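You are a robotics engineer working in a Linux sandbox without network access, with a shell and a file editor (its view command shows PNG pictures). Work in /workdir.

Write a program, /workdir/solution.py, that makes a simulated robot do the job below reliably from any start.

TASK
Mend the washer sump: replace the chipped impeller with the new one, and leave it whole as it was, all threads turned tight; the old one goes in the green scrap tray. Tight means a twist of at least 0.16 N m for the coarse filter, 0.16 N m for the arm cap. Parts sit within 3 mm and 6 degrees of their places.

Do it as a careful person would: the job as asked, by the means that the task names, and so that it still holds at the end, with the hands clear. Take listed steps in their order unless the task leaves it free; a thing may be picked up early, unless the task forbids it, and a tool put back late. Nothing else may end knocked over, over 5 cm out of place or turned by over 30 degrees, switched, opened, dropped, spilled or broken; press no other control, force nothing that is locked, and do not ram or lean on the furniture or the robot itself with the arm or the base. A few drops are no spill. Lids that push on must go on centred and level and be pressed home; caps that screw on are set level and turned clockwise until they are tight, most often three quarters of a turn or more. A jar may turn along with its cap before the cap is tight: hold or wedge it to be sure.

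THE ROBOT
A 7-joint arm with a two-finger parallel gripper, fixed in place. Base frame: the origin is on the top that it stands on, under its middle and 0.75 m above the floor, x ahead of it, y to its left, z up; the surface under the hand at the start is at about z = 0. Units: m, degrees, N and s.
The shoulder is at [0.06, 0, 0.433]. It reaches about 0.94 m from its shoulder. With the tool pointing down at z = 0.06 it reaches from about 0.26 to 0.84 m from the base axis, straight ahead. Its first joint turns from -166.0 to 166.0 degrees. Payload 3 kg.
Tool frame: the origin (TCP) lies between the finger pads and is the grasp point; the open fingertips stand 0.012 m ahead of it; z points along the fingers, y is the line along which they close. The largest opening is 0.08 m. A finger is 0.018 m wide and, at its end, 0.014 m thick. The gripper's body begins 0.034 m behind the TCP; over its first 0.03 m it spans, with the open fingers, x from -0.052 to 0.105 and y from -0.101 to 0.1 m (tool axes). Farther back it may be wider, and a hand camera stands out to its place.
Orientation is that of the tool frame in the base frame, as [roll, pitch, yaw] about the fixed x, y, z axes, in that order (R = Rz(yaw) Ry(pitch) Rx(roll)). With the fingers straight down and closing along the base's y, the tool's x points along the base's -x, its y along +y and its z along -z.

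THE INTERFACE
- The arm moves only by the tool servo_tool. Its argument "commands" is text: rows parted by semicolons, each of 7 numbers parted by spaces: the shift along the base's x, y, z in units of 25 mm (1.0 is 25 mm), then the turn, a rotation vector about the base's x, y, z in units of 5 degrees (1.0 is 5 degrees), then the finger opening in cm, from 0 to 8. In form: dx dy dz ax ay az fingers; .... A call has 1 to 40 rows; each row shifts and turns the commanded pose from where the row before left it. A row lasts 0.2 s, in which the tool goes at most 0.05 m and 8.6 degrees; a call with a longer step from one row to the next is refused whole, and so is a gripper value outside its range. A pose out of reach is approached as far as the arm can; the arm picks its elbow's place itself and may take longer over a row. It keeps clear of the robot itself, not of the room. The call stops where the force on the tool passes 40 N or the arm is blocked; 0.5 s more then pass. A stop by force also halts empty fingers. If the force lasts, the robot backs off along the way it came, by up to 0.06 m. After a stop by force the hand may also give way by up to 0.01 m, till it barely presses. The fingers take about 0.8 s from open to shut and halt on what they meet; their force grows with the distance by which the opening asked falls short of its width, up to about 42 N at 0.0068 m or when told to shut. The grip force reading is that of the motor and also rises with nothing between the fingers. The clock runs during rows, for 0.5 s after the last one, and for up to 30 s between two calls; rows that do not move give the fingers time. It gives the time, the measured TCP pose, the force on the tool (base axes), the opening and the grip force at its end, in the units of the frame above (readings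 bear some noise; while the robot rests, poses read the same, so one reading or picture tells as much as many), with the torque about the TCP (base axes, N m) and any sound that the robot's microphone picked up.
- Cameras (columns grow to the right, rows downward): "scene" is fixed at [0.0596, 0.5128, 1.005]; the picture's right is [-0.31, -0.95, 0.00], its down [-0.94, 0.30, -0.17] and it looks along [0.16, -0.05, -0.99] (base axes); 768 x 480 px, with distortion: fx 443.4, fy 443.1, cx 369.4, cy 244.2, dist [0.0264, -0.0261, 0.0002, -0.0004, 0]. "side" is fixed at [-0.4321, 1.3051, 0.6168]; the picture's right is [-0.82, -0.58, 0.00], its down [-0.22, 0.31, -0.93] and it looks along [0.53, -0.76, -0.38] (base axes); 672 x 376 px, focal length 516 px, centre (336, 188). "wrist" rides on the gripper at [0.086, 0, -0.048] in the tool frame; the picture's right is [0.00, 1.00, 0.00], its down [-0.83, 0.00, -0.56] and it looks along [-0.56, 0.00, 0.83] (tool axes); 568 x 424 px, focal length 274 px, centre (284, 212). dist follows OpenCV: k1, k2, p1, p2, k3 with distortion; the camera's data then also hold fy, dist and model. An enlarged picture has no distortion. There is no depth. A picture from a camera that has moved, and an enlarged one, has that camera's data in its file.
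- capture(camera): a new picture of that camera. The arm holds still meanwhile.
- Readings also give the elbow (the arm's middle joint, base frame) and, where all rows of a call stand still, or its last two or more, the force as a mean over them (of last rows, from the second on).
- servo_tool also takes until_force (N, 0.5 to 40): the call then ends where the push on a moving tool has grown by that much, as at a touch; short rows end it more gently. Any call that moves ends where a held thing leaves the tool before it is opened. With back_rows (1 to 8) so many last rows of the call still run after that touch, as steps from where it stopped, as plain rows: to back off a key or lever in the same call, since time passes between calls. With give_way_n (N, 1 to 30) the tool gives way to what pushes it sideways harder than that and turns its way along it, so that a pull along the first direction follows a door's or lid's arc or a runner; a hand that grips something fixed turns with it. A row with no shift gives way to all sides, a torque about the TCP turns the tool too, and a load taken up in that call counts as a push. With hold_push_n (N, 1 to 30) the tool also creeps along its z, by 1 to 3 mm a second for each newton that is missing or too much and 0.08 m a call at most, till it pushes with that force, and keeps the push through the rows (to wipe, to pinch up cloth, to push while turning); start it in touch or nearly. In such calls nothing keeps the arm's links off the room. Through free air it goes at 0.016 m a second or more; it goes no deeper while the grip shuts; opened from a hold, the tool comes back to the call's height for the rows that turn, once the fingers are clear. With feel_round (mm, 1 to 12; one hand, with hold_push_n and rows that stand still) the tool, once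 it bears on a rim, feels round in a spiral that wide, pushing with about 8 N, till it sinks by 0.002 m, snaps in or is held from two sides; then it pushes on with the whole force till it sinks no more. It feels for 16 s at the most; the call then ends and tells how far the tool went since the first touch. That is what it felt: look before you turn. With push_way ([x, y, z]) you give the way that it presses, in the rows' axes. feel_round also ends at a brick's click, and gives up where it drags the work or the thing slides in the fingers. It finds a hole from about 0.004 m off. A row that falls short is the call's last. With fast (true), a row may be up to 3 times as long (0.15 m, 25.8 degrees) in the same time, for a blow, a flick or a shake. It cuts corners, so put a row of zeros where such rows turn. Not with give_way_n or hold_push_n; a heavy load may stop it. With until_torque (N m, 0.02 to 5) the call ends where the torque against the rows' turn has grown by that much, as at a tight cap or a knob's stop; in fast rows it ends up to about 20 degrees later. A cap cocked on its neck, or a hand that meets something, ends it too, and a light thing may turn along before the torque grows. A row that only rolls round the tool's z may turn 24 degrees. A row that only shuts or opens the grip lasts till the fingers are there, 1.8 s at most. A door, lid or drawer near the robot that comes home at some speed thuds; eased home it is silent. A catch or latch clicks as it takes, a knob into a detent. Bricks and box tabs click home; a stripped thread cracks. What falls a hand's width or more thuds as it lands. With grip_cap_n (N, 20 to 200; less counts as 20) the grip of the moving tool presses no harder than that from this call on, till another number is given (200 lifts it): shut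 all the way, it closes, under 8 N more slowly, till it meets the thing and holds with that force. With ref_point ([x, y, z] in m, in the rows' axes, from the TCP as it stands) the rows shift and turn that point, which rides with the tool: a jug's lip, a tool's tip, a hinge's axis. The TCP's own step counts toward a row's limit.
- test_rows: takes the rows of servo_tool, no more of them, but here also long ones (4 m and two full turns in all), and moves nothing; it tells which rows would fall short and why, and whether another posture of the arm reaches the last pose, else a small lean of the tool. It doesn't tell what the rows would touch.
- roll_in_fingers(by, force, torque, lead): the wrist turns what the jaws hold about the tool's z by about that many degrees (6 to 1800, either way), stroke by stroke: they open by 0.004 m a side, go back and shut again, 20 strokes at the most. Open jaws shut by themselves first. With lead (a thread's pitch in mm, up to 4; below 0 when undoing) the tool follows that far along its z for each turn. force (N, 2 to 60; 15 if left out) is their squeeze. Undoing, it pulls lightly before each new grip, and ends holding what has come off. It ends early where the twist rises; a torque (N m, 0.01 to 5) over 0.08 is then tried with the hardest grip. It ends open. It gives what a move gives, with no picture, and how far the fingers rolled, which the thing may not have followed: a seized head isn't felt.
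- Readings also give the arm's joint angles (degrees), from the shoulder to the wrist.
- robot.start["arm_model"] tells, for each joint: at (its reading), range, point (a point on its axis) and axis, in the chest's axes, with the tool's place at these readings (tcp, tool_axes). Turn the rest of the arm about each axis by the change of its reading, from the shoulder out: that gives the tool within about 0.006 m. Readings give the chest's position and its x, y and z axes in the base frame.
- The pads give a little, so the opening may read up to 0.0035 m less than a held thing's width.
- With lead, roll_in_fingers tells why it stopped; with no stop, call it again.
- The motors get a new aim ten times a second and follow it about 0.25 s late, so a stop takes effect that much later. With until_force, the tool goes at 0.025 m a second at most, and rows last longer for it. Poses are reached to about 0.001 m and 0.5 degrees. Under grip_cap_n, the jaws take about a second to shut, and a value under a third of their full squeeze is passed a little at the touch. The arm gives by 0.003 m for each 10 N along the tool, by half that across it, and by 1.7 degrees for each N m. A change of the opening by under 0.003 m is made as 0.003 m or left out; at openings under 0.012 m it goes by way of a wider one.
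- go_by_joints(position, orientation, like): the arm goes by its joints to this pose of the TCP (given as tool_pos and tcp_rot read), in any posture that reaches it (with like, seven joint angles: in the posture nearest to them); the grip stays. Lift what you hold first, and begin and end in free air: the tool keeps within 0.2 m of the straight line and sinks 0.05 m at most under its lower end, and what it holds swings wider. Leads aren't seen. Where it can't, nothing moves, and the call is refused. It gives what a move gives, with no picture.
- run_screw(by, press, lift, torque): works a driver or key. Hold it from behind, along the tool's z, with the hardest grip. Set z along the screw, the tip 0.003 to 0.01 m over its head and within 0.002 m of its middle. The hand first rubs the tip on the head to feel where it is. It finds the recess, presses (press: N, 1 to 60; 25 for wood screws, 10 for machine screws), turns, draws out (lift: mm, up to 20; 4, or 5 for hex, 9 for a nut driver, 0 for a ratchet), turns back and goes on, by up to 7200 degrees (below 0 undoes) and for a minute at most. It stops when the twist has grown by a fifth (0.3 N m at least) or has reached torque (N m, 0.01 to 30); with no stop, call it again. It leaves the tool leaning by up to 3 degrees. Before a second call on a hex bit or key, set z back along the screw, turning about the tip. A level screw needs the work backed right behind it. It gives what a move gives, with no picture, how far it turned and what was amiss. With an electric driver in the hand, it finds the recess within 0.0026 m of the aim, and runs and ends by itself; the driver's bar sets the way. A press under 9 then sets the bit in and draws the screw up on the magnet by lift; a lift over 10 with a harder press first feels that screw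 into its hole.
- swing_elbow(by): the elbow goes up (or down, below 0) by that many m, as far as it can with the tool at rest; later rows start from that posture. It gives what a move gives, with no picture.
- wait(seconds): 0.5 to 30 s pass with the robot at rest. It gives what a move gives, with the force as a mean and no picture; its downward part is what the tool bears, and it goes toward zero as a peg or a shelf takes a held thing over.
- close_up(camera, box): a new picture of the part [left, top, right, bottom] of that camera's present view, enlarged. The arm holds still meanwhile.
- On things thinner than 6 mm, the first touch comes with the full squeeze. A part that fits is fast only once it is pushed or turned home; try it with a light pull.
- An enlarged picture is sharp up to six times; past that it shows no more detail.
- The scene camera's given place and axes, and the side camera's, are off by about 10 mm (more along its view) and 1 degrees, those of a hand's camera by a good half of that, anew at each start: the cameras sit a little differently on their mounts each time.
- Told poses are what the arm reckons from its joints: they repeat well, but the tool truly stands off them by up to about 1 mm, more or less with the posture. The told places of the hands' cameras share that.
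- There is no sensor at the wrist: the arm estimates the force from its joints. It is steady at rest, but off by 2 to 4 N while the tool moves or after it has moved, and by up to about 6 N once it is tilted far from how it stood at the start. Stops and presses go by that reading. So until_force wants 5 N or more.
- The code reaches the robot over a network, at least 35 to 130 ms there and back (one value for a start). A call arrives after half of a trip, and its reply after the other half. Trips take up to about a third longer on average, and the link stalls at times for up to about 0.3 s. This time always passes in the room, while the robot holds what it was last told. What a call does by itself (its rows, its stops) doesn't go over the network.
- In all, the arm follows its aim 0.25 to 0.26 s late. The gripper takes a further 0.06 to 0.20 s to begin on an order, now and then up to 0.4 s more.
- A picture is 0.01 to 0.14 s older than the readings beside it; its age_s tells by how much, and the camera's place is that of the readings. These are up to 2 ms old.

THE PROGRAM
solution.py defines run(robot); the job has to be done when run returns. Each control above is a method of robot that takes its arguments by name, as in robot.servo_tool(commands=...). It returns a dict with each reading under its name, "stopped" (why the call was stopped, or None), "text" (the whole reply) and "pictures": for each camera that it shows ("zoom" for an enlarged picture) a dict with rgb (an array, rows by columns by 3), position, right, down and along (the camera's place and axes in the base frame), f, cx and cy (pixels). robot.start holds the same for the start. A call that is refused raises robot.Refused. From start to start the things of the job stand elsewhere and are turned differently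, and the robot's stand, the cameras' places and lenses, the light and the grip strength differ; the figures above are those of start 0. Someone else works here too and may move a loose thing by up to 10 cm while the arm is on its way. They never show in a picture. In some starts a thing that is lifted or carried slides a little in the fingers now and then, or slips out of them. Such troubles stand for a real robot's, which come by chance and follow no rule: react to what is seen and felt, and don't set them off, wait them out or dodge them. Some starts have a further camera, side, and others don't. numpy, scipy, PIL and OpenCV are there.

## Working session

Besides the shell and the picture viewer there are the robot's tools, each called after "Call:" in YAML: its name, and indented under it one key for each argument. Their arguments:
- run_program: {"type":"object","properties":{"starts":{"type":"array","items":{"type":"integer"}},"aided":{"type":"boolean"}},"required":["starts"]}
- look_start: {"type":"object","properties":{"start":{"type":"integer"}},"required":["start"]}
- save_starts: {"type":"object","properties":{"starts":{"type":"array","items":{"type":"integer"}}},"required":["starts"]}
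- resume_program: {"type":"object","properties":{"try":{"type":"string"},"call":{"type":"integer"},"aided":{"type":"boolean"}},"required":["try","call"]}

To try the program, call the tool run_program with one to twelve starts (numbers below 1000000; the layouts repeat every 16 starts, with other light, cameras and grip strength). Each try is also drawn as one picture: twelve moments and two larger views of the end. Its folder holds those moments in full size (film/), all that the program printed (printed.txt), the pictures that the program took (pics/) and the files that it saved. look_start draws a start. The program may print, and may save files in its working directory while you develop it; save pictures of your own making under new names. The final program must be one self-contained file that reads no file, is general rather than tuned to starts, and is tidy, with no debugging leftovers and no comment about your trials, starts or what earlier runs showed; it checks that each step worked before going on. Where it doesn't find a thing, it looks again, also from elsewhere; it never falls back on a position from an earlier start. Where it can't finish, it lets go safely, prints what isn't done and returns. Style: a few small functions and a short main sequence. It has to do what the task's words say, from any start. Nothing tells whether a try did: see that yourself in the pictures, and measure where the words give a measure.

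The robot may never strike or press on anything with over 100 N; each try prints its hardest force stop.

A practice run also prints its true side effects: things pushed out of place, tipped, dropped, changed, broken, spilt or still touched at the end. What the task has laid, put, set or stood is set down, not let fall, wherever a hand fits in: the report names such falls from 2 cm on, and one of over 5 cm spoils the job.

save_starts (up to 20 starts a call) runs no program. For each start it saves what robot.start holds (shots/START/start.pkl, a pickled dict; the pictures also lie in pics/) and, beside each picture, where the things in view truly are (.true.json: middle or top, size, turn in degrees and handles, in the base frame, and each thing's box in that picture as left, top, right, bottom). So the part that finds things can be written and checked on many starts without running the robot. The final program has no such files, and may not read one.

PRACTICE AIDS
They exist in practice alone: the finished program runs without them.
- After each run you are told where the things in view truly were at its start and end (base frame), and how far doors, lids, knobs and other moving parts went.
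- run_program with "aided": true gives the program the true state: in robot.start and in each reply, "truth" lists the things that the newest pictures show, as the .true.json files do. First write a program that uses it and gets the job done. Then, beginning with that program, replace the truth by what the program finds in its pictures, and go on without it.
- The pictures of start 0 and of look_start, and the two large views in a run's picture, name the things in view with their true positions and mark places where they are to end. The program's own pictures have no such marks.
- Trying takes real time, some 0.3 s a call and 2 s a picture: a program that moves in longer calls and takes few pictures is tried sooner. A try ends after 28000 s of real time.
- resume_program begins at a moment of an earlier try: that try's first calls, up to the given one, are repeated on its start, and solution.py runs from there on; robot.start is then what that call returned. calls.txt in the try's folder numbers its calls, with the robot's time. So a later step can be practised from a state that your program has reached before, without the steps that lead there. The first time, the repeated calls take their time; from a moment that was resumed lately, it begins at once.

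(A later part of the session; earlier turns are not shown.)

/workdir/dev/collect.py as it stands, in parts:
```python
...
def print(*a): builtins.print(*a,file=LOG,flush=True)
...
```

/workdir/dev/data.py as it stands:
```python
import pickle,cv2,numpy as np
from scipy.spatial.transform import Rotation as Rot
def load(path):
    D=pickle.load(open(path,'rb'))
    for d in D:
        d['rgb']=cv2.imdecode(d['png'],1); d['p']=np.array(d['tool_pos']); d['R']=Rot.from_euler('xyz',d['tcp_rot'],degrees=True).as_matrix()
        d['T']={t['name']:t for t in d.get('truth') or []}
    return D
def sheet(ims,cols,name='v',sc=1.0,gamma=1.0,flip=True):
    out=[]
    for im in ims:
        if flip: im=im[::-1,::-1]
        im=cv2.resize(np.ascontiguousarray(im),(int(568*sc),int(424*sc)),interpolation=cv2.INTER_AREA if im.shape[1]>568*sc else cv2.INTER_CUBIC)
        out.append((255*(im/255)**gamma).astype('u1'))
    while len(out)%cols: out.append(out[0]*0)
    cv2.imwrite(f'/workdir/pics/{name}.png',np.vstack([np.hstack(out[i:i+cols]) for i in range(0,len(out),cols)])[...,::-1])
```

View /workdir/pics/v.png

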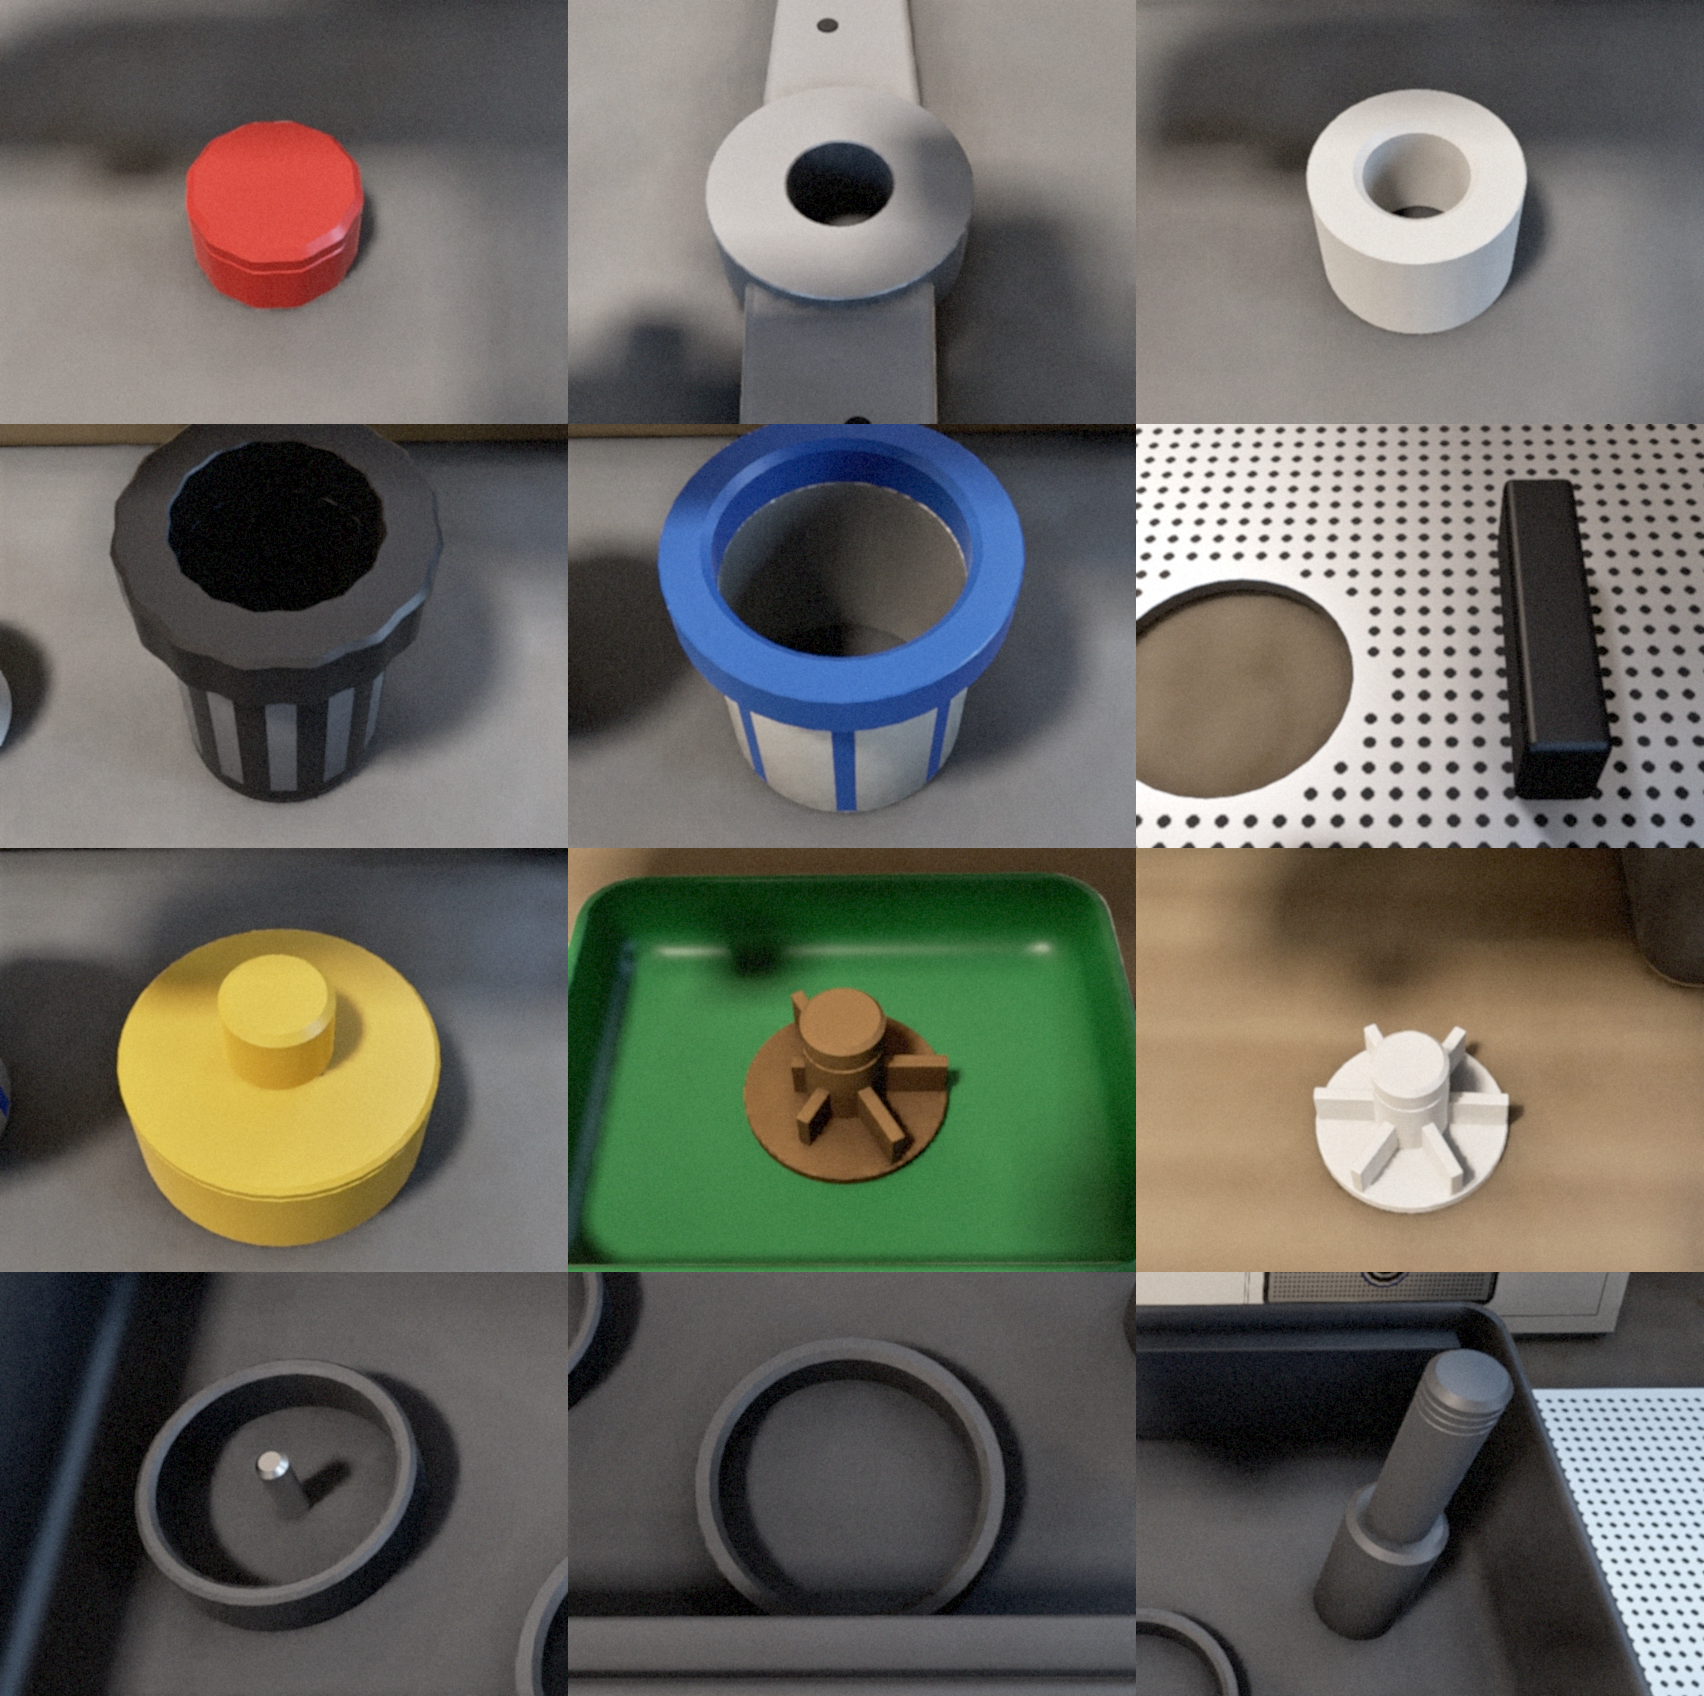

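```bash
cd /workdir/dev && cat > dots.py <<'E'
from data import *
from scipy import ndimage
from scipy.spatial import cKDTree
def dark_dots(rgb):
    g=np.log(rgb.mean(2).astype('f4')+20)
    d=cv2.GaussianBlur(g,(0,0),2.6)-cv2.GaussianBlur(g,(0,0),1.1)
    peak=(d==cv2.dilate(d,np.ones((3,3))))&(d>0.015); peak[[0,1,-2,-1]]=0; peak[:,[0,1,-2,-1]]=0
    y,x=np.nonzero(peak)
    gx=(d[y,x+1]-d[y,x-1])/2; gy=(d[y+1,x]-d[y-1,x])/2
    xx=d[y,x+1]+d[y,x-1]-2*d[y,x]; yy=d[y+1,x]+d[y-1,x]-2*d[y,x]; xy=(d[y+1,x+1]+d[y-1,x-1]-d[y+1,x-1]-d[y-1,x+1])/4
    det=xx*yy-xy*xy; ok=det>0.12*(xx+yy)**2
    det[~ok]=1
    return np.c_[x-(yy*gx-xy*gy)/det,y-(xx*gy-xy*gx)/det][ok]
def lattice(dots):
    tree=cKDTree(dots); dist,near=tree.query(dots,9)
    v=dots[near[:,1:]]-dots[:,None]
    sym=np.linalg.norm(v[:,:,None]+v[:,None],axis=3).min(2).mean(1)/dist[:,1]
    best=None
    for s in np.argsort(sym)[:8]:
        a=v[s,0]; b=next((w for w in v[s] if abs(a[0]*w[1]-a[1]*w[0])>0.6*np.hypot(*a)*np.hypot(*w)),None)
        if b is None: continue
        if a[0]*b[1]-a[1]*b[0]>0: b=-b
        H=np.linalg.inv(np.array([[a[0],b[0],dots[s,0]],[a[1],b[1],dots[s,1]],[0,0,1]]))
        for reach in (1,2,4,8,14,25,40,40):
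            c=cv2.perspectiveTransform(dots[None],H)[0]; n=np.round(c)
            ok=(np.abs(c-n).max(1)<0.15)&(np.abs(n).max(1)<=reach)
            if ok.sum()<8: break
            H=cv2.findHomography(dots[ok],n[ok],cv2.RANSAC,0.12)[0]
            if H is None: break
        else:
            if best is None or ok.sum()>len(best[0]): best=dots[ok],n[ok].astype(int),H
    return best
if __name__=='__main__':
    D=load('../runs/018_start3/data.pkl'); ims=[]
    for i in (0,1,2,7,8,63,66,69,115):
        d=dark_dots(D[i]['rgb']); L=lattice(d); im=cv2.resize(D[i]['rgb'],None,fx=2,fy=2)
        for x,y in d: cv2.circle(im,(int(2*x+1),int(2*y+1)),2,(255,0,0),-1)
        if L:
            for x,y in L[0]: cv2.circle(im,(int(2*x+1),int(2*y+1)),2,(0,255,0),-1)
            r=cv2.perspectiveTransform(L[1][None].astype('f8'),np.linalg.inv(L[2]))[0]-L[0]
            print(i,len(d),len(L[0]),np.median(np.hypot(*r.T)),np.ptp(L[1],axis=0))
        ims.append(im)
    sheet(ims,3,sc=1.1)
    L=lattice(dark_dots(D[69]['rgb'])); n=L[1]-L[1].min(0); M=np.zeros(n.max(0)+1,int); M[n[:,0],n[:,1]]=1
    if M.shape[0]>M.shape[1]: M=M.T
    print('\n'.join(''.join('.#'[v] for v in r) for r in M))
E
python dots.py
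```

```text
0 2368 737 0.15171759500166304 [78 52]
1 2482 892 0.13822880691765138 [60 78]
2 2337 838 0.1195347599907137 [66 77]
7 1948 491 0.15338080134931634 [48 78]
8 2353 821 0.155510662971841 [67 79]
63 2542 1132 0.11249470547200374 [79 78]
66 1938 785 0.3675251414015062 [34 48]
69 2688 1114 0.11051679231607786 [66 80]
115 1831 762 0.3891293131426038 [34 43]
..................#...........#..............................#................#..
.................................................................................
...........................................#.....................................
.................................................................................
................................................#................................
.........................................#........#..............................
.................................................................................
.............................................................#...................
.................................................................................
.......................#........#................................................
.....................................#....................................#......
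...............#..............................................#..................
.......................................................#.........................
.................#............................#..................................
.........................................#.....................#...............#.
........................#...##.............#.....................................
.................#....................................#..........................
......................#........#....#.........#........#.........#.#...#.........
.......#........#...........................................#....................
.......................................#........#.............#..................
.......................................................#.........................
.......................................#............#............................
.....................................#...#.#.....................................
...................#...............#.....................#.......................
...............................................#.................................
................#...............................................................#
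...................................#.....#.#.#...######..........................
.........................##########.##.################........................#.
....................#....#######################.######................#......#..
.........................##############################..........................
.........................##############################........................#.
.........................##############################..........................
.........................##############################...........#..............
#........................##############################...............#..........
.................#.......##############################..............#...........
.........................##############################....................#.....
...................#.#...##############################...........#..............
.........................##############################..........................
.........................####################.#########..........................
.........................###################....#######.....#.....#.#............
...........#.............###################....#######............#.....#.......
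.........................###################....#######..........................
......#..................###################....#######.........#...#............
............#............##################.....#######..................#.......
......#..................#####.....########.....#######.......#.........#........
..........#.........#....####........######.....#######..#.......................
.........................###..........#####.....#######..........................
.........................##...........#####.....#######........#.....#...........
..................#......##...........#####.....#######.......#..................
.........................##............####.....#######....#.....................
.........................##............####.....#######.........#...#............
.........................##...........#####.....#######.......#..................
.........................###..........#####.....#######...##...##................
.........................###.........#######...########..........................
.........................#####......########...########..........................
.........................##############################.....#..#..#..............
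...................#.....##############################..........................
...............#.........##############################.......#..................
...............#.........##############################..........................
.........................##############################..#.......................
...............#.........##############..##############..........................
.........................#############..#..############..........................
..................#...#..############......############...#..#.#.................
.........................###########...#..#.###########..#####...................
.........................###########....#...###########....#.#...................
.........................############......############.###......................
.........................############......############..#.#.....................
```

View /workdir/pics/v.png

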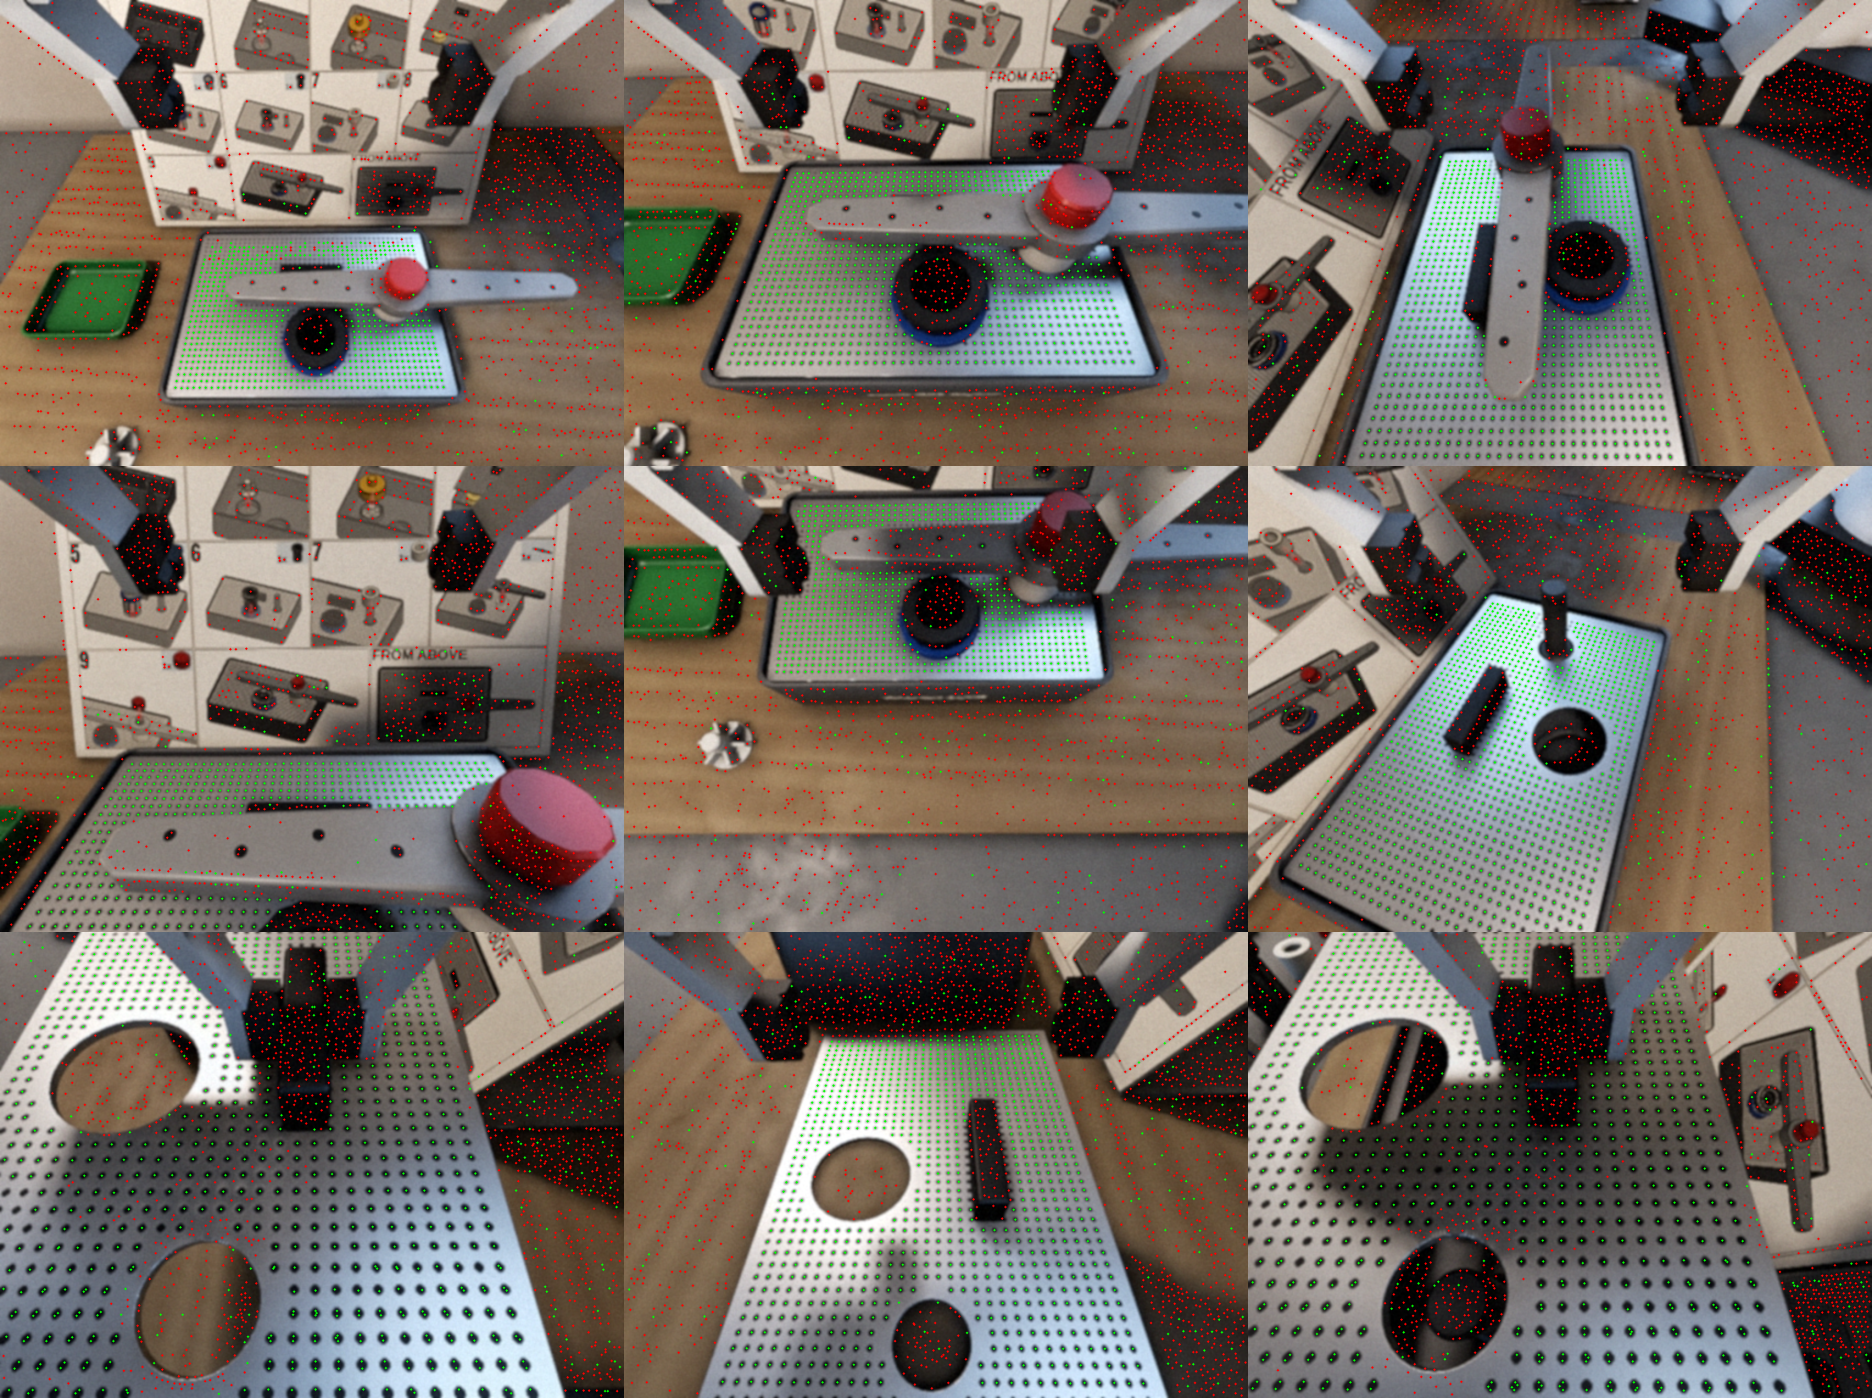

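```bash
cd /workdir/dev && cat > cal.py <<'E'
from dots import *
from scipy.optimize import least_squares
NU,NV=46,30
def clean(L):
    px,n,H=L; n=n-n.min(0); M=np.zeros(n.max(0)+1,'f4'); M[n[:,0],n[:,1]]=1
    ok=cv2.blur(M,(3,3),borderType=cv2.BORDER_CONSTANT)[n[:,0],n[:,1]]>0.5
    return px[ok],n[ok]
if __name__=='__main__':
    D=load('../runs/018_start3/data.pkl')
    for i in (63,65):
        px,n=clean(lattice(dark_dots(D[i]['rgb']))); n-=n.min(0); M=np.zeros(n.max(0)+1,int); M[n[:,0],n[:,1]]=1
        if M.shape[0]>M.shape[1]: M=M.T
        print(M.shape); print('\n'.join(''.join('.#'[v] for v in r) for r in M))
E
python cal.py
```

```text
(30, 45)
.###########################################.
#############################################
#############################################
#############################################
#.###########################################
#############################################
###.#########..............##################
#############...............#################
.############...............#################
....#########...............#################
.....#########..............#################
........########............#################
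..........###################################
..........###################################
...........##################################
...........##################################
.##.......##########..######################.
####......########.......###################.
######..#########.........##################.
################..........#################..
################...........################..
################...........################..
################...........###############...
################...........###############...
################...........##############....
#################.........###############....
#################........################....
###################.....################.....
########################################.....
.######################################......
(41, 45)
.......#.....................................
.............................................
.............................................
.............................................
.............................................
.............................................
.............................................
.............................................
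.............................................
.............................................
.............................................
.######################################.##...
######################################.#.##..
#########################################.#..
###########################################..
###########################################..
############################################.
#################..............#############.
######...########..............############..
#####.....######...............#############.
#####.....######...............#############.
#####....#######..............##############.
#####....#######............################.
####......#################################..
###.......##################################.
###........#################################.
###........#################################.
###.......##########..######################.
####......########.......###################.
.#####..#########.........###################
.###############..........###################
.###############...........#################.
..##############...........##################
..##############...........##################
...#############...........#################.
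...#############...........#################.
...##############.........##################.
....#############........###################.
....###############.....#####################
....#########################################
.....#######################################.
```

```bash
cd /workdir/dev && cat > cal2.py <<'E'
from cal import *
from scipy.signal import correlate2d
U,V=np.meshgrid((np.arange(45)-22)*.005,(np.arange(30)-14.5)*.005,indexing='ij')
HAS=(np.hypot(U-.004,V+.036)>.028)&(np.hypot(U-.076,V)>.018)&((abs(U)>.028)|(abs(V-.025)>.007))
def sieve_dots(rgb):
    L=lattice(dark_dots(rgb))
    if L is None: return None
    px,n=clean(L); out=[]
    T=np.pad(np.where(HAS,1.,-3.),0)+3
    for k in range(4):
        n=np.c_[-n[:,1],n[:,0]]; n-=n.min(0); M=np.zeros(n.max(0)+1); M[n[:,0],n[:,1]]=1
        c=correlate2d(T,M)-3*M.sum(); o=np.unravel_index(c.argmax(),c.shape); s=np.sort(c.ravel())[::-1]
        out.append((c.max(),s[1],n+o-np.array(M.shape)+1))
    out.sort(key=lambda o:-o[0]); n=out[0][2]; ok=(n>=0).all(1)&(n<[45,30]).all(1)
    return px[ok],n[ok]-[22,14.5],(len(px),out[0][0],out[0][1],out[1][0])
C0=np.array([0.086,0,-0.048]); M0=np.c_[[0,1,0],[-0.8273,0,-0.5616],[-0.5616,0,0.8273]]
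def solve(D,ids,free=(),verbose=True):
    obs=[sieve_dots(D[i]['rgb']) for i in ids]
    s=D[ids[0]]['T']['flat sieve']
    def res(x,split=False):
        c=C0+x[:3]; M=M0@Rot.from_rotvec(x[3:6]).as_matrix(); S=Rot.from_rotvec([*x[9:11],0]).as_matrix()@Rot.from_euler('z',s['yaw']+x[11],degrees=True).as_matrix(); o=np.r_[s['centre'][:2],.07]+x[6:9]
        r=[]
        for i,(px,n,_) in zip(ids,obs):
            d=D[i]; Mn=np.c_[d['right'],d['down'],d['along']]; R=Rot.from_matrix(Mn@M0.T).as_matrix(); p=d['position']-R@C0
            P=o+np.c_[n*(.005+x[12:14]),0*n[:,0]]@S.T; q=(P-p-R@c)@(R@M)
            r.append((q[:,:2]/q[:,2:]*(d['f']+x[14])+[d['cx']+x[15],d['cy']+x[16]]-px))
        return r if split else np.r_[np.concatenate(r).ravel(),[0 if k in free else 1e6*x[k] for k in range(12,17)]]
    x=least_squares(res,np.zeros(17),loss='soft_l1',f_scale=.3,x_scale='jac').x
    if verbose:
        print('cam',np.round(x[:3]*1e3,2),np.round(np.degrees(x[3:6]),2),'sieve',np.round(x[6:9]*1e3,2),np.round(np.degrees(x[9:11]),2),round(x[11],2),'pitch',np.round(x[12:14]*1e3,4),'f,c',np.round(x[14:],2))
        print('  ',[(np.round(r.mean(0),2).tolist(),round(float(np.median(np.hypot(*r.T))),2)) for r in res(x,True)])
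    return x,obs
if __name__=='__main__':
    D=load('../runs/018_start3/data.pkl')
    x,obs=solve(D,list(range(10)),(12,13,14,15,16)); print([o[2] for o in obs])
    solve(D,list(range(10)),(15,16))
    solve(D,list(range(10)),())
    solve(D,[1,2,5,8],(15,16)); solve(D,[0,2,5],(15,16))
    for ids in ([17,19,21],[30,31,32],[40,42,44],[53,54,55],[63,64,65]): solve(D,ids,(15,16))
E
python cal2.py
```

```text
cam [-0.13 -2.84  0.88] [0.33 0.48 0.41] sieve [1.2  1.42 1.73] [-0.11 -0.08] 0.03 pitch [0.0175 0.0077] f,c [-0.08 -0.67 -1.16]
   [([-0.0, -0.01], 0.15), ([0.05, 0.11], 0.2), ([1.44, -22.84], 23.52), ([-0.13, 0.21], 0.26), ([0.13, 0.02], 0.17), ([0.49, -0.01], 0.51), ([-0.31, 0.12], 0.36), ([-0.19, 0.06], 0.24), ([-0.16, 0.06], 0.22), ([0.1, -0.14], 0.22)]
[(640, np.float64(640.0), np.float64(608.0), np.float64(524.0)), (783, np.float64(783.0), np.float64(691.0), np.float64(563.0)), (742, np.float64(742.0), np.float64(742.0), np.float64(514.0)), (798, np.float64(794.0), np.float64(710.0), np.float64(542.0)), (707, np.float64(707.0), np.float64(655.0), np.float64(543.0)), (707, np.float64(707.0), np.float64(707.0), np.float64(515.0)), (776, np.float64(772.0), np.float64(688.0), np.float64(556.0)), (400, np.float64(400.0), np.float64(392.0), np.float64(216.0)), (684, np.float64(684.0), np.float64(636.0), np.float64(492.0)), (780, np.float64(780.0), np.float64(688.0), np.float64(564.0))]
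cam [-0.29 -2.83  0.55] [0.32 0.47 0.41] sieve [1.18 1.44 2.25] [-0.1  -0.07] 0.03 pitch [ 0.0092 -0.0002] f,c [ 0.   -0.67 -1.  ]
   [([-0.0, -0.03], 0.15), ([0.05, 0.11], 0.2), ([1.43, -22.85], 23.54), ([-0.14, 0.2], 0.26), ([0.13, 0.02], 0.17), ([0.49, -0.01], 0.51), ([-0.31, 0.12], 0.36), ([-0.19, 0.07], 0.25), ([-0.16, 0.07], 0.22), ([0.1, -0.14], 0.22)]
cam [-0.61 -2.67  0.05] [0.2  0.57 0.41] sieve [1.17 1.49 2.81] [-0.09 -0.09] 0.05 pitch [ 0.0002 -0.0099] f,c [ 0. -0. -0.]
   [([0.06, 0.02], 0.15), ([0.04, 0.13], 0.19), ([1.37, -22.96], 23.54), ([-0.15, 0.17], 0.26), ([0.13, 0.04], 0.2), ([0.48, 0.02], 0.52), ([-0.31, 0.13], 0.35), ([-0.2, 0.04], 0.23), ([-0.16, 0.01], 0.21), ([0.09, -0.13], 0.22)]
cam [ 7.88 -9.06  3.45] [1.16 0.57 0.98] sieve [-8.28  0.64  2.09] [ 0.19 -0.19] -0.5 pitch [ 0.0007 -0.0204] f,c [ 0.   -0.06 -8.34]
   [([-1.2, 1.35], 1.86), ([0.02, -0.85], 0.93), ([17.7, 0.02], 16.38), ([0.0, -0.01], 0.28)]
cam [ -90.94   90.16 3300.73] [ -0.48 -57.32  84.96] sieve [  -38.46     3.55 -3297.81] [-0.17  0.04] -102.41 pitch [0.0001 0.0001] f,c [ 0.   -0.49  0.11]
   [([-0.01, -0.03], 0.14), ([0.01, 0.01], 0.12), ([-0.01, 0.0], 0.11)]
cam [-0.85  3.66  2.26] [ 0.18 -1.81  4.03] sieve [0.67 0.13 0.58] [ 0.06 -0.05] -4.37 pitch [ 0. -0.] f,c [-0.   -0.28 -0.06]
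   [([0.0, -0.0], 0.12), ([0.0, 0.03], 0.15), ([-0.0, -0.02], 0.14)]
cam [ -1.44 -12.14  28.22] [ 0.27  4.   -4.92] sieve [  3.95   4.4  -25.14] [-0.03  0.02] 6.34 pitch [ 0.0006 -0.0006] f,c [-0.   -0.84 -0.39]
   [([0.0, -0.01], 0.11), ([-0.0, -0.0], 0.1), ([-0.0, 0.01], 0.11)]
cam [-17.39  50.71 -32.4 ] [  0.05 -20.91  32.11] sieve [-14.84  -7.96  35.41] [-0.03  0.08] -38.3 pitch [ 0.0005 -0.0005] f,c [ 0.   -0.57 -0.74]
   [([-0.01, -0.01], 0.12), ([-0.0, 0.01], 0.12), ([0.01, -0.0], 0.1)]
cam [ -1.27 -10.88  12.7 ] [ 0.2   3.55 -4.13] sieve [ 3.91  3.89 -9.97] [-0.02  0.01] 5.46 pitch [-0.0001  0.0001] f,c [ 0.   -0.79  0.29]
   [([0.01, -0.02], 0.13), ([-0.01, 0.05], 0.18), ([0.0, -0.01], 0.11)]
cam [ -4.45 -25.17  27.6 ] [  0.32   9.06 -12.59] sieve [  6.8    8.34 -24.49] [-0.1 -0. ] 15.54 pitch [ 0.0003 -0.0002] f,c [ 0.   -0.78 -0.65]
   [([0.03, -0.1], 0.17), ([-0.13, 0.12], 0.2), ([0.09, -0.01], 0.14)]
```

```bash
cd /workdir/dev
cat > p1_geom.py <<'E'
"""Replace the chipped impeller of a washer sump and build the sump up again.

The hand camera is calibrated on the dot grid of the sieve. Things are found by fitting
their outlines to its pictures. Poses are 4 x 4 matrices in the base frame, in metres.
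"""
from dataclasses import dataclass, field
from functools import cached_property
from itertools import product

import cv2
import numpy as np
from scipy.ndimage import map_coordinates
from scipy.optimize import least_squares
from scipy.signal import correlate2d
from scipy.spatial import cKDTree
from scipy.spatial.transform import Rotation

MM = 0.001
UP = np.array([0.0, 0.0, 1.0])
inverse = np.linalg.inv


# ---------------------------------------------------------------- poses

def pose(place=(0, 0, 0), axes=np.eye(3)):
    result = np.eye(4)
    result[:3, :3], result[:3, 3] = axes, place
    return result


def shift(x=0.0, y=0.0, z=0.0):
    return pose((x, y, z))


def turn(axis, degrees):
    return pose(axes=Rotation.from_euler(axis, degrees, degrees=True).as_matrix())


def nudge(steps):
    """The pose, or stack of poses, for a shift and a rotation vector in degrees."""
    steps = np.asarray(steps, float)
    result = np.tile(np.eye(4), steps.shape[:-1] + (1, 1))
    result[..., :3, :3] = Rotation.from_rotvec(steps[..., 3:], degrees=True).as_matrix()
    result[..., :3, 3] = steps[..., :3]
    return result


def carried(frame, points):
    """Points given in a frame, or in each of a stack of frames, in the outer frame."""
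    return points @ frame[..., :3, :3].swapaxes(-1, -2) + frame[..., None, :3, 3]


def wrap(degrees, low=-180.0):
    return (degrees - low) % 360.0 + low


def heading(vector):
    return np.degrees(np.arctan2(vector[1], vector[0]))


def tilt(frame):
    return np.degrees(np.arccos(np.clip(frame[2, 2], -1, 1)))


def apart(one, other):
    return np.linalg.norm(one[:3, 3] - other[:3, 3])


def unit(vectors):
    return vectors / (np.linalg.norm(vectors, axis=-1, keepdims=True) + 1e-12)


# ---------------------------------------------------------------- shapes

@dataclass
class Solid:
    """An upright prism, in mm: a rectangle of given half sides, grown by a radius."""
    radius: float
    low: float
    high: float
    at: tuple = (0, 0)
    half: tuple = (0, 0)
    taper: float = 0.0      # it narrows by this much for each mm along its x
    yaw: float = 0.0
    hollow: bool = False    # it is cut out of the solids listed before it

    @cached_property
    def frame(self):
        return turn("z", self.yaw) @ shift(self.at[0] * MM, self.at[1] * MM)

    def distance(self, points):
        x, y, z = np.moveaxis(carried(inverse(self.frame), points) / MM, -1, 0)
        x, y = np.abs(x) - self.half[0], np.abs(y) + self.taper * np.abs(x) - self.half[1]
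        side = np.hypot(x.clip(0), y.clip(0)) + np.maximum(x, y).clip(max=0) - self.radius
        return np.maximum(side, np.maximum(self.low - z, z - self.high)) * MM

    @cached_property
    def outline(self):
        """Evenly spaced points round its side at height zero, and the way on from each."""
        angle = np.radians(np.arange(0.5, 361))
        way = np.c_[np.cos(angle), np.sin(angle)]
        corners = self.radius * way + np.sign(way) * self.half
        run = np.r_[0, np.linalg.norm(np.diff(corners, axis=0), axis=1).cumsum()]
        marks = np.linspace(0, run[-1], int(np.clip(run[-1] / 2.5, 12, 160)), endpoint=False)
        x, y = (np.interp(marks, run, column) for column in corners.T)
        points = carried(self.frame, np.c_[x, y - np.sign(y) * self.taper * np.abs(x), 0 * x] * MM)
        return points, unit(np.roll(points, -1, 0) - np.roll(points, 1, 0))

    def edges(self, eye):
        """Points and directions on its two rims, and on its flanks as seen from the eye."""
        ring, way = self.outline
        facing = (np.cross(way, UP) * (eye - ring)).sum(1)
        heights = np.arange(self.low + 1.5, self.high - 1, 2.5)[:, None] * MM * UP
        points, ways = [ring + self.low * MM * UP, ring + self.high * MM * UP], [way, way]
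        for i in np.nonzero(facing * np.roll(facing, 1) < 0)[0] if not self.hollow else ():
            points.append(ring[i - (abs(facing[i - 1]) < abs(facing[i]))] + heights)
            ways.append(0 * heights + UP)
        return np.vstack(points), np.vstack(ways)


def distance(solids, points):
    """How far the points lie outside a body made of solids; negative inside."""
    result = np.full(points.shape[:-1], np.inf)
    for solid in solids:
        gap = solid.distance(points)
        result = np.maximum(result, -gap) if solid.hollow else np.minimum(result, gap)
    return result
E
cat > cal3.py <<'E'
exec(open('/workdir/dev/p1_geom.py').read())
from data import load,sheet
def dark_dots(rgb):
    grey=np.sqrt(rgb.mean(2).astype('f4')+20)
    d=cv2.GaussianBlur(grey,(0,0),3)-cv2.GaussianBlur(grey,(0,0),1.2)
    y,x=np.nonzero(((d==cv2.dilate(d,np.ones((3,3))))&(d>0.08))[1:-1,1:-1]); y+=1; x+=1
    gx=(d[y,x+1]-d[y,x-1])/2; gy=(d[y+1,x]-d[y-1,x])/2
    xx=d[y,x+1]+d[y,x-1]-2*d[y,x]; yy=d[y+1,x]+d[y-1,x]-2*d[y,x]; xy=(d[y+1,x+1]+d[y-1,x-1]-d[y+1,x-1]-d[y-1,x+1])/4
    det=xx*yy-xy*xy; ok=det>0.12*(xx+yy)**2
    det[~ok]=1
    return np.c_[x-(yy*gx-xy*gy)/det,y-(xx*gy-xy*gx)/det][ok]
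from dots import lattice
U,V=np.meshgrid((np.arange(45)-22)*.005,(np.arange(30)-14.5)*.005,indexing='ij')
HAS=(np.hypot(U-.0055,V+.036)>.027)&(np.hypot(U-.0775,V)>.018)&((abs(U-.0015)>.028)|(abs(V-.025)>.007))
def sieve_dots(rgb):
    L=lattice(dark_dots(rgb))
    if L is None: return None
    px,n,H=L; n=n+45
    M=np.zeros((91,91),'f4'); M[n[:,0],n[:,1]]=1
    M*=cv2.blur(M,(3,3))>0.5; ok=M[n[:,0],n[:,1]]>0; px,n=px[ok],n[ok]
    g=np.stack(np.meshgrid(np.arange(-45,46),np.arange(-45,46),[1],indexing='ij'),-1)[:,:,0]@inverse(H).T; q=g[...,:2]/g[...,2:]
    inview=((q>3)&(q<np.array(rgb.shape[1::-1])-4)).all(-1)&(g[...,2]*g[45,45,2]>0)
    W=M-0.3*inview; out=[]
    for k in range(4):
        c=correlate2d(W,HAS,'valid'); o=np.unravel_index(c.argmax(),c.shape); s=np.sort(c.ravel())[::-1]
        out.append((c.max(),s[1],n-o)); W=np.rot90(W); n=np.c_[90-n[:,1],n[:,0]]
    out.sort(key=lambda o:-o[0]); n=out[0][2]; ok=(n>=0).all(1)&(n<[45,30]).all(1)
    return px[ok],n[ok]-[22,14.5],(len(px),round(out[0][0]),round(out[0][1]),round(out[1][0]))
import cal2
cal2.sieve_dots=sieve_dots
if __name__=='__main__':
    D=load('../runs/018_start3/data.pkl')
    for d in D: d['cx']-=.5; d['cy']-=.5
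    x,obs=cal2.solve(D,list(range(10)),()); print([o[2] for o in obs]); np.save('cal3.npy',x)
    for ids in ([0,2,5,8],[0,3,4,8],[0,1,2,5],[0,1,2,5,7,8],[0,3,5,8]): cal2.solve(D,ids)
E
python cal3.py
```

```text
cam [-0.82 -2.9   0.08] [0.26 0.51 0.4 ] sieve [1.3  1.2  2.88] [0.03 0.02] 0.05 pitch [-0.0001  0.0004] f,c [-0. -0. -0.]
   [([0.01, -0.1], 0.17), ([0.05, 0.03], 0.13), ([0.18, -0.09], 0.28), ([0.15, 0.09], 0.25), ([-0.07, -0.24], 0.28), ([0.71, 6.06], 5.29), ([-0.31, 0.04], 0.33), ([-0.21, -0.01], 0.23), ([-0.18, 0.03], 0.24), ([0.09, -0.22], 0.27)]
[(557, 200, 197, 170), (758, 401, 385, 347), (725, 404, 397, 322), (773, 424, 412, 359), (679, 328, 315, 287), (691, 364, 359, 322), (748, 391, 373, 335), (397, 175, 174, 143), (662, 305, 293, 260), (752, 395, 378, 341)]
cam [-0.52 -0.14  8.87] [ 0.51 -0.44  1.31] sieve [  0.12  -1.37 -13.44] [-0.02  0.23] -1.17 pitch [0.1907 0.1873] f,c [-0.  0.  0.]
   [([-1.51, -0.66], 1.48), ([0.29, 0.03], 0.44), ([0.09, 0.21], 0.46), ([-0.07, 0.02], 0.6)]
cam [-0.7  -2.67 -0.04] [0.27 0.48 0.46] sieve [1.36 1.42 2.97] [-0.02  0.02] -0.02 pitch [ 0.0003 -0.0001] f,c [-0. -0.  0.]
   [([0.02, -0.04], 0.14), ([0.0, -0.02], 0.15), ([-0.01, 0.05], 0.15), ([-0.0, -0.0], 0.13)]
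cam [  -2.93   23.43 1068.43] [ 0.26 -9.93 15.79] sieve [   -6.87    -5.51 -1065.86] [ 0.01 -0.01] -18.55 pitch [0.0024 0.    ] f,c [-0.  0.  0.]
   [([-0.01, -0.12], 0.19), ([-0.0, 0.05], 0.14), ([0.01, 0.02], 0.16), ([-0.01, 0.02], 0.13)]
cam [-1.2  -3.02 -0.24] [0.28 0.48 0.38] sieve [1.22 0.81 3.17] [0.09 0.03] 0.07 pitch [-0.0001  0.0006] f,c [-0.  0.  0.]
   [([-0.05, -0.16], 0.23), ([-0.1, -0.08], 0.21), ([0.8, -0.07], 0.81), ([0.65, 5.23], 4.55), ([-0.39, -0.11], 0.42), ([-0.32, -0.03], 0.36)]
cam [-2.42 -1.66  3.38] [ 0.51 -0.19  0.86] sieve [ 0.68 -1.55 -4.18] [-0.13  0.3 ] -0.68 pitch [0.0866 0.0843] f,c [-0.  0.  0.]
   [([-0.58, -0.43], 0.78), ([0.25, 0.06], 0.41), ([0.04, 0.03], 0.38), ([-0.08, 0.11], 0.56)]
```

```bash
cd /workdir/dev && cat > p3a.py <<'E'
@dataclass
class Picture:
    rgb: np.ndarray
    camera: np.ndarray      # its pose: x to the right, y down, z along the view
    lens: np.ndarray        # f, cx, cy

    def project(self, points):
        local = carried(inverse(self.camera), points)
        return self.lens[0] * local[..., :2] / local[..., 2:].clip(0.01) + self.lens[1:]

    def ray(self, pixel):
        return self.camera[:3, :3] @ np.r_[(pixel - self.lens[1:]) / self.lens[0], 1]

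    def shows(self, pixels, border=2):
        return ((pixels > border) & (pixels < np.array(self.rgb.shape[1::-1]) - 1 - border)).all(-1)

    def read(self, layers, pixels):
        """The values of a picture's layers between its pixels."""
        return cv2.remap(layers, pixels.astype("f4"), None, cv2.INTER_LINEAR)

    @cached_property
    def slopes(self):
        """Colour gradients along x and y, each as a share of the brightness nearby."""
        smooth = cv2.GaussianBlur(self.rgb.astype("f4"), (0, 0), 0.9)
        level = cv2.GaussianBlur(smooth.max(2), (0, 0), 8)[..., None] + 25
        return [cv2.Sobel(smooth, -1, *way, scale=0.125) / level for way in ((1, 0), (0, 1))]


def in_sight(picture, points, bodies):
    """Which points are in the picture and not behind any of the bodies (solids, pose)."""
    toward = unit(picture.camera[:3, 3] - points)
    reach = np.linalg.norm(picture.camera[:3, 3] - points, axis=1)[:, None, None]
    rays = points[:, None] + toward[:, None] * np.minimum(np.geomspace(0.7, 200, 36)[:, None] * MM, reach)
    clear = picture.shows(picture.project(points))
    for solids, frame in bodies:
        clear[clear] = distance(solids, carried(inverse(frame), rays[clear])).min(1) > -0.15 * MM
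    return clear


def seen_edges(picture, solids, frame, others):
    """The edge points of a body that the picture should show, and their normals in it."""
    eye = carried(inverse(frame), picture.camera[None, :3, 3])[0]
    points, ways = map(np.vstack, zip(*(solid.edges(eye) for solid in solids)))
    keep = np.abs(distance(solids, points)) < 0.3 * MM
    keep[keep] = in_sight(picture, carried(frame, points[keep]), [(solids, frame)] + others)
    points, ways = points[keep], ways[keep]
    along = unit(picture.project(carried(frame, points + ways * MM)) - picture.project(carried(frame, points)))
    return points, along[:, ::-1] * [1, -1]


def nearest_edges(picture, pixels, normals, reach):
    """Where the picture's own edges lie beside these pixels, and how clear they are."""
    steps = np.arange(-reach - 0.5, reach + 0.6, 0.5)
    line = pixels[:, None] + normals[:, None] * steps[:, None]
    gx, gy = (picture.read(layer, line) for layer in picture.slopes)
    nx, ny = normals.T[:, :, None, None]
    across = np.linalg.norm(gx * nx + gy * ny, axis=2)
    across -= 0.5 * np.linalg.norm(gx * ny - gy * nx, axis=2)
    left, mid, right = across[:, :-2], across[:, 1:-1], across[:, 2:]
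    merit = (mid >= left) * (mid > right) * np.sqrt(mid.clip(0)) / (1 + (steps[1:-1] / reach) ** 2)
    at = np.arange(len(pixels)), merit.argmax(1)
    bend = np.maximum(2 * mid[at] - left[at] - right[at], 1e-6)
    offset = steps[1:-1][at[1]] + (0.25 * (right[at] - left[at]) / bend).clip(-0.5, 0.5)
    strength = mid[at].clip(0) * (merit[at] > 0)
    return pixels + normals * offset[:, None], strength / (strength + 0.03)
E
cat > dims.py <<'E'
exec(open('/workdir/dev/p1_geom.py').read()); exec(open('/workdir/dev/p3a.py').read())
from data import load,sheet
from cal2 import C0,M0
NOM=pose(C0,Rotation.from_matrix(M0).as_matrix())
def pictures(D,x):
    HE=pose(C0+x[:3],NOM[:3,:3]@Rotation.from_rotvec(x[3:6]).as_matrix())
    for d in D:
        tool=pose(d['position'],Rotation.from_matrix(np.c_[d['right'],d['down'],d['along']]).as_matrix())@inverse(NOM)
        d['tool']=tool; d['pic']=Picture(d['rgb'],tool@HE,np.array([d['f'],d['cx']-.5,d['cy']-.5]))
def fingers(w):
    w=w/MM/2
    return [s for k in (-1,1) for s in (Solid(1,-12,13,(0,k*(w+7)),(9,7)),Solid(1,-60,-3,(0,k*(w+36)),(11,28)))]
def draw(pic,solids,frame,others=(),sc=2,gamma=.7,im=None):
    if im is None: im=cv2.resize((255*(pic.rgb/255)**gamma).astype('u1'),None,fx=sc,fy=sc,interpolation=cv2.INTER_CUBIC)
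    P,n=seen_edges(pic,solids,frame,list(others))
    for x,y in pic.project(carried(frame,P)): cv2.circle(im,(int(((x+.5)*sc-.5)*8),int(((y+.5)*sc-.5)*8)),12,(0,255,0),-1,cv2.LINE_AA,3)
    return im
def fitdims(ds,make,par,frame,free=(0,1,2),others=lambda d:[],reaches=(12,8,5,3,2,2),perpic=0.25,verbose=True):
    """par: dict of free dims"""
    names=list(par); x=np.r_[np.zeros(6),[par[k] for k in names],np.zeros(3*len(ds))].astype(float); x0=x.copy(); n=len(names)
    def state(x): return make(**dict(zip(names,x[6:6+n]))),frame@nudge(x[:6]*[MM,MM,MM,1,1,1])
    for reach in reaches:
        S,F=state(x); obs=[]
        for k,d in enumerate(ds):
            pic=d['pic']; Fk=shift(*x[6+n+3*k:9+n+3*k]*MM)@F; P,nm=seen_edges(pic,S,Fk,[(fingers(d['width']),d['tool'])]+others(d))
            t,w=nearest_edges(pic,pic.project(carried(Fk,P)),nm,reach)
            # sensitivity of each point to each dim through the distance field of its own solid
            J=np.zeros((len(P),3,n))
            eye=carried(inverse(Fk),pic.camera[None,:3,3])[0]
            allp=np.vstack([s.edges(eye)[0] for s in S]); idx=cKDTree(allp).query(P)[1]; sid=np.concatenate([[i]*len(s.edges(eye)[0]) for i,s in enumerate(S)])[idx]
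            for j,nme in enumerate(names):
                xx=x.copy(); xx[6+j]+=.05; S2=state(xx)[0]
                for i,(s,s2) in enumerate(zip(S,S2)):
                    m=sid==i
                    if not m.any() or s==s2: continue
                    Q=P[m]; z=Q[:,2]/MM; dz=np.where(abs(z-s.low)<.01,s2.low-s.low,np.where(abs(z-s.high)<.01,s2.high-s.high,0))
                    flat=lambda s:Solid(s.radius,-999,999,s.at,s.half,s.taper,s.yaw)
                    g=np.stack([(flat(s).distance(Q+e*1e-5)-flat(s).distance(Q-e*1e-5))/2e-5 for e in np.eye(3)],1)
                    J[m,:,j]=(-g*(flat(s2).distance(Q)-flat(s).distance(Q))[:,None]+dz[:,None]*UP*MM)/.05
            obs.append((P,nm,t,w,J))
        xr=x.copy()
        def res(x):
            F=state(x)[1]; r=[]
            for k,(d,(P,nm,t,w,J)) in enumerate(zip(ds,obs)):
                r.append(w*((d['pic'].project(carried(F,P+J@(x-xr)[6:6+n])+x[6+n+3*k:9+n+3*k]*MM)-t)*nm).sum(1))
            return np.r_[np.concatenate(r),[x[i]*(0.01 if i in free else 100) for i in range(6)],(x-x0)[6:6+n]*.1,x[6+n:]/perpic*.5]
        s=least_squares(res,x,loss='soft_l1',f_scale=reach/6); x=s.x
    S,F=state(x)
    if verbose: print(np.round(x[:6],2),{k:round(float(v),2) for k,v in zip(names,x[6:6+n])},'med',round(np.median(abs(s.fun)),2))
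    return S,F
def truthpose(t): return shift(*t['centre'])@turn('z',t['yaw'])@shift(z=-t['size'][2]/2)
D=load('../runs/018_start3/data.pkl'); pictures(D,np.load('cal3.npy'))
def parked(name): return [d for d in D if d['tag']=='parked '+name and d['zoom']]
E
cat > dims1.py <<'E'
from dims import *
jobs={
'arm cap':(lambda r=15.9,h=17.2:[Solid(r,0,h)],dict(r=15.9,h=17.2)),
'bearing ring':(lambda r,h,b:[Solid(r,0,h),Solid(b,0,h,hollow=True)],dict(r=19,h=26,b=10)),
'coarse filter':(lambda r,h,b,R,lo:[Solid(r,0,lo),Solid(R,lo,h),Solid(b,3,h,hollow=True)],dict(r=19.5,h=71,b=17,R=26,lo=59)),
'fine filter':(lambda r,h,b,R,lo:[Solid(r,0,lo),Solid(R,lo,h),Solid(b,3,h,hollow=True)],dict(r=23.5,h=58,b=21,R=29,lo=48)),
'pump cover':(lambda r,h,k,H:[Solid(r,0,h),Solid(k,h,H)],dict(r=29.5,h=23,k=10,H=38.3)),
'new impeller':(lambda r,h,k,H,v,L,t:[Solid(r,0,h),Solid(k,h,H)]+[Solid(0.01,h,v,half=(L,t),yaw=a) for a in (0,60,120)],dict(r=20,h=2,k=7.5,H=24.4,v=11,L=19.5,t=1.2)),
}
ims=[]
for name,(make,par) in jobs.items():
    ds=parked(name); print(name,end=' ')
    S,F=fitdims(ds,make,par,truthpose(ds[1]['T'][name]),free=(0,1,2,5) if 'imp' in name else (0,1,2))
    ims+=[draw(d['pic'],S,F,[(fingers(d['width']),d['tool'])]) for d in ds[:2]]
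sheet(ims,4,sc=.85)
E
time python dims1.py
```

```text
arm cap [-0.19 -0.04  1.6   0.    0.    0.  ] {'r': 15.79, 'h': 15.93} med 0.44
bearing ring [-0.71 -0.24  1.74 -0.   -0.   -0.  ] {'r': 19.05, 'h': 25.32, 'b': 10.04} med 0.16
coarse filter [ 0.6   0.25  3.23  0.   -0.   -0.  ] {'r': 20.23, 'h': 67.99, 'b': 16.73, 'R': 25.47, 'lo': 55.57} med 0.47
fine filter [-0.15  0.46  2.5  -0.   -0.   -0.  ] {'r': 24.21, 'h': 55.1, 'b': 20.83, 'R': 29.01, 'lo': 47.16} med 0.2
pump cover [-0.16  0.48  1.21 -0.    0.   -0.  ] {'r': 29.45, 'h': 22.71, 'k': 9.97, 'H': 37.07} med 0.21
new impeller [-0.24 -0.39  0.83 -0.    0.    0.33] {'r': 20.12, 'h': 2.4, 'k': 7.56, 'H': 23.56, 'v': 11.35, 'L': 19.48, 't': 1.23} med 0.24
real	0m3.900s
user	0m4.959s
sys	0m0.363s
```

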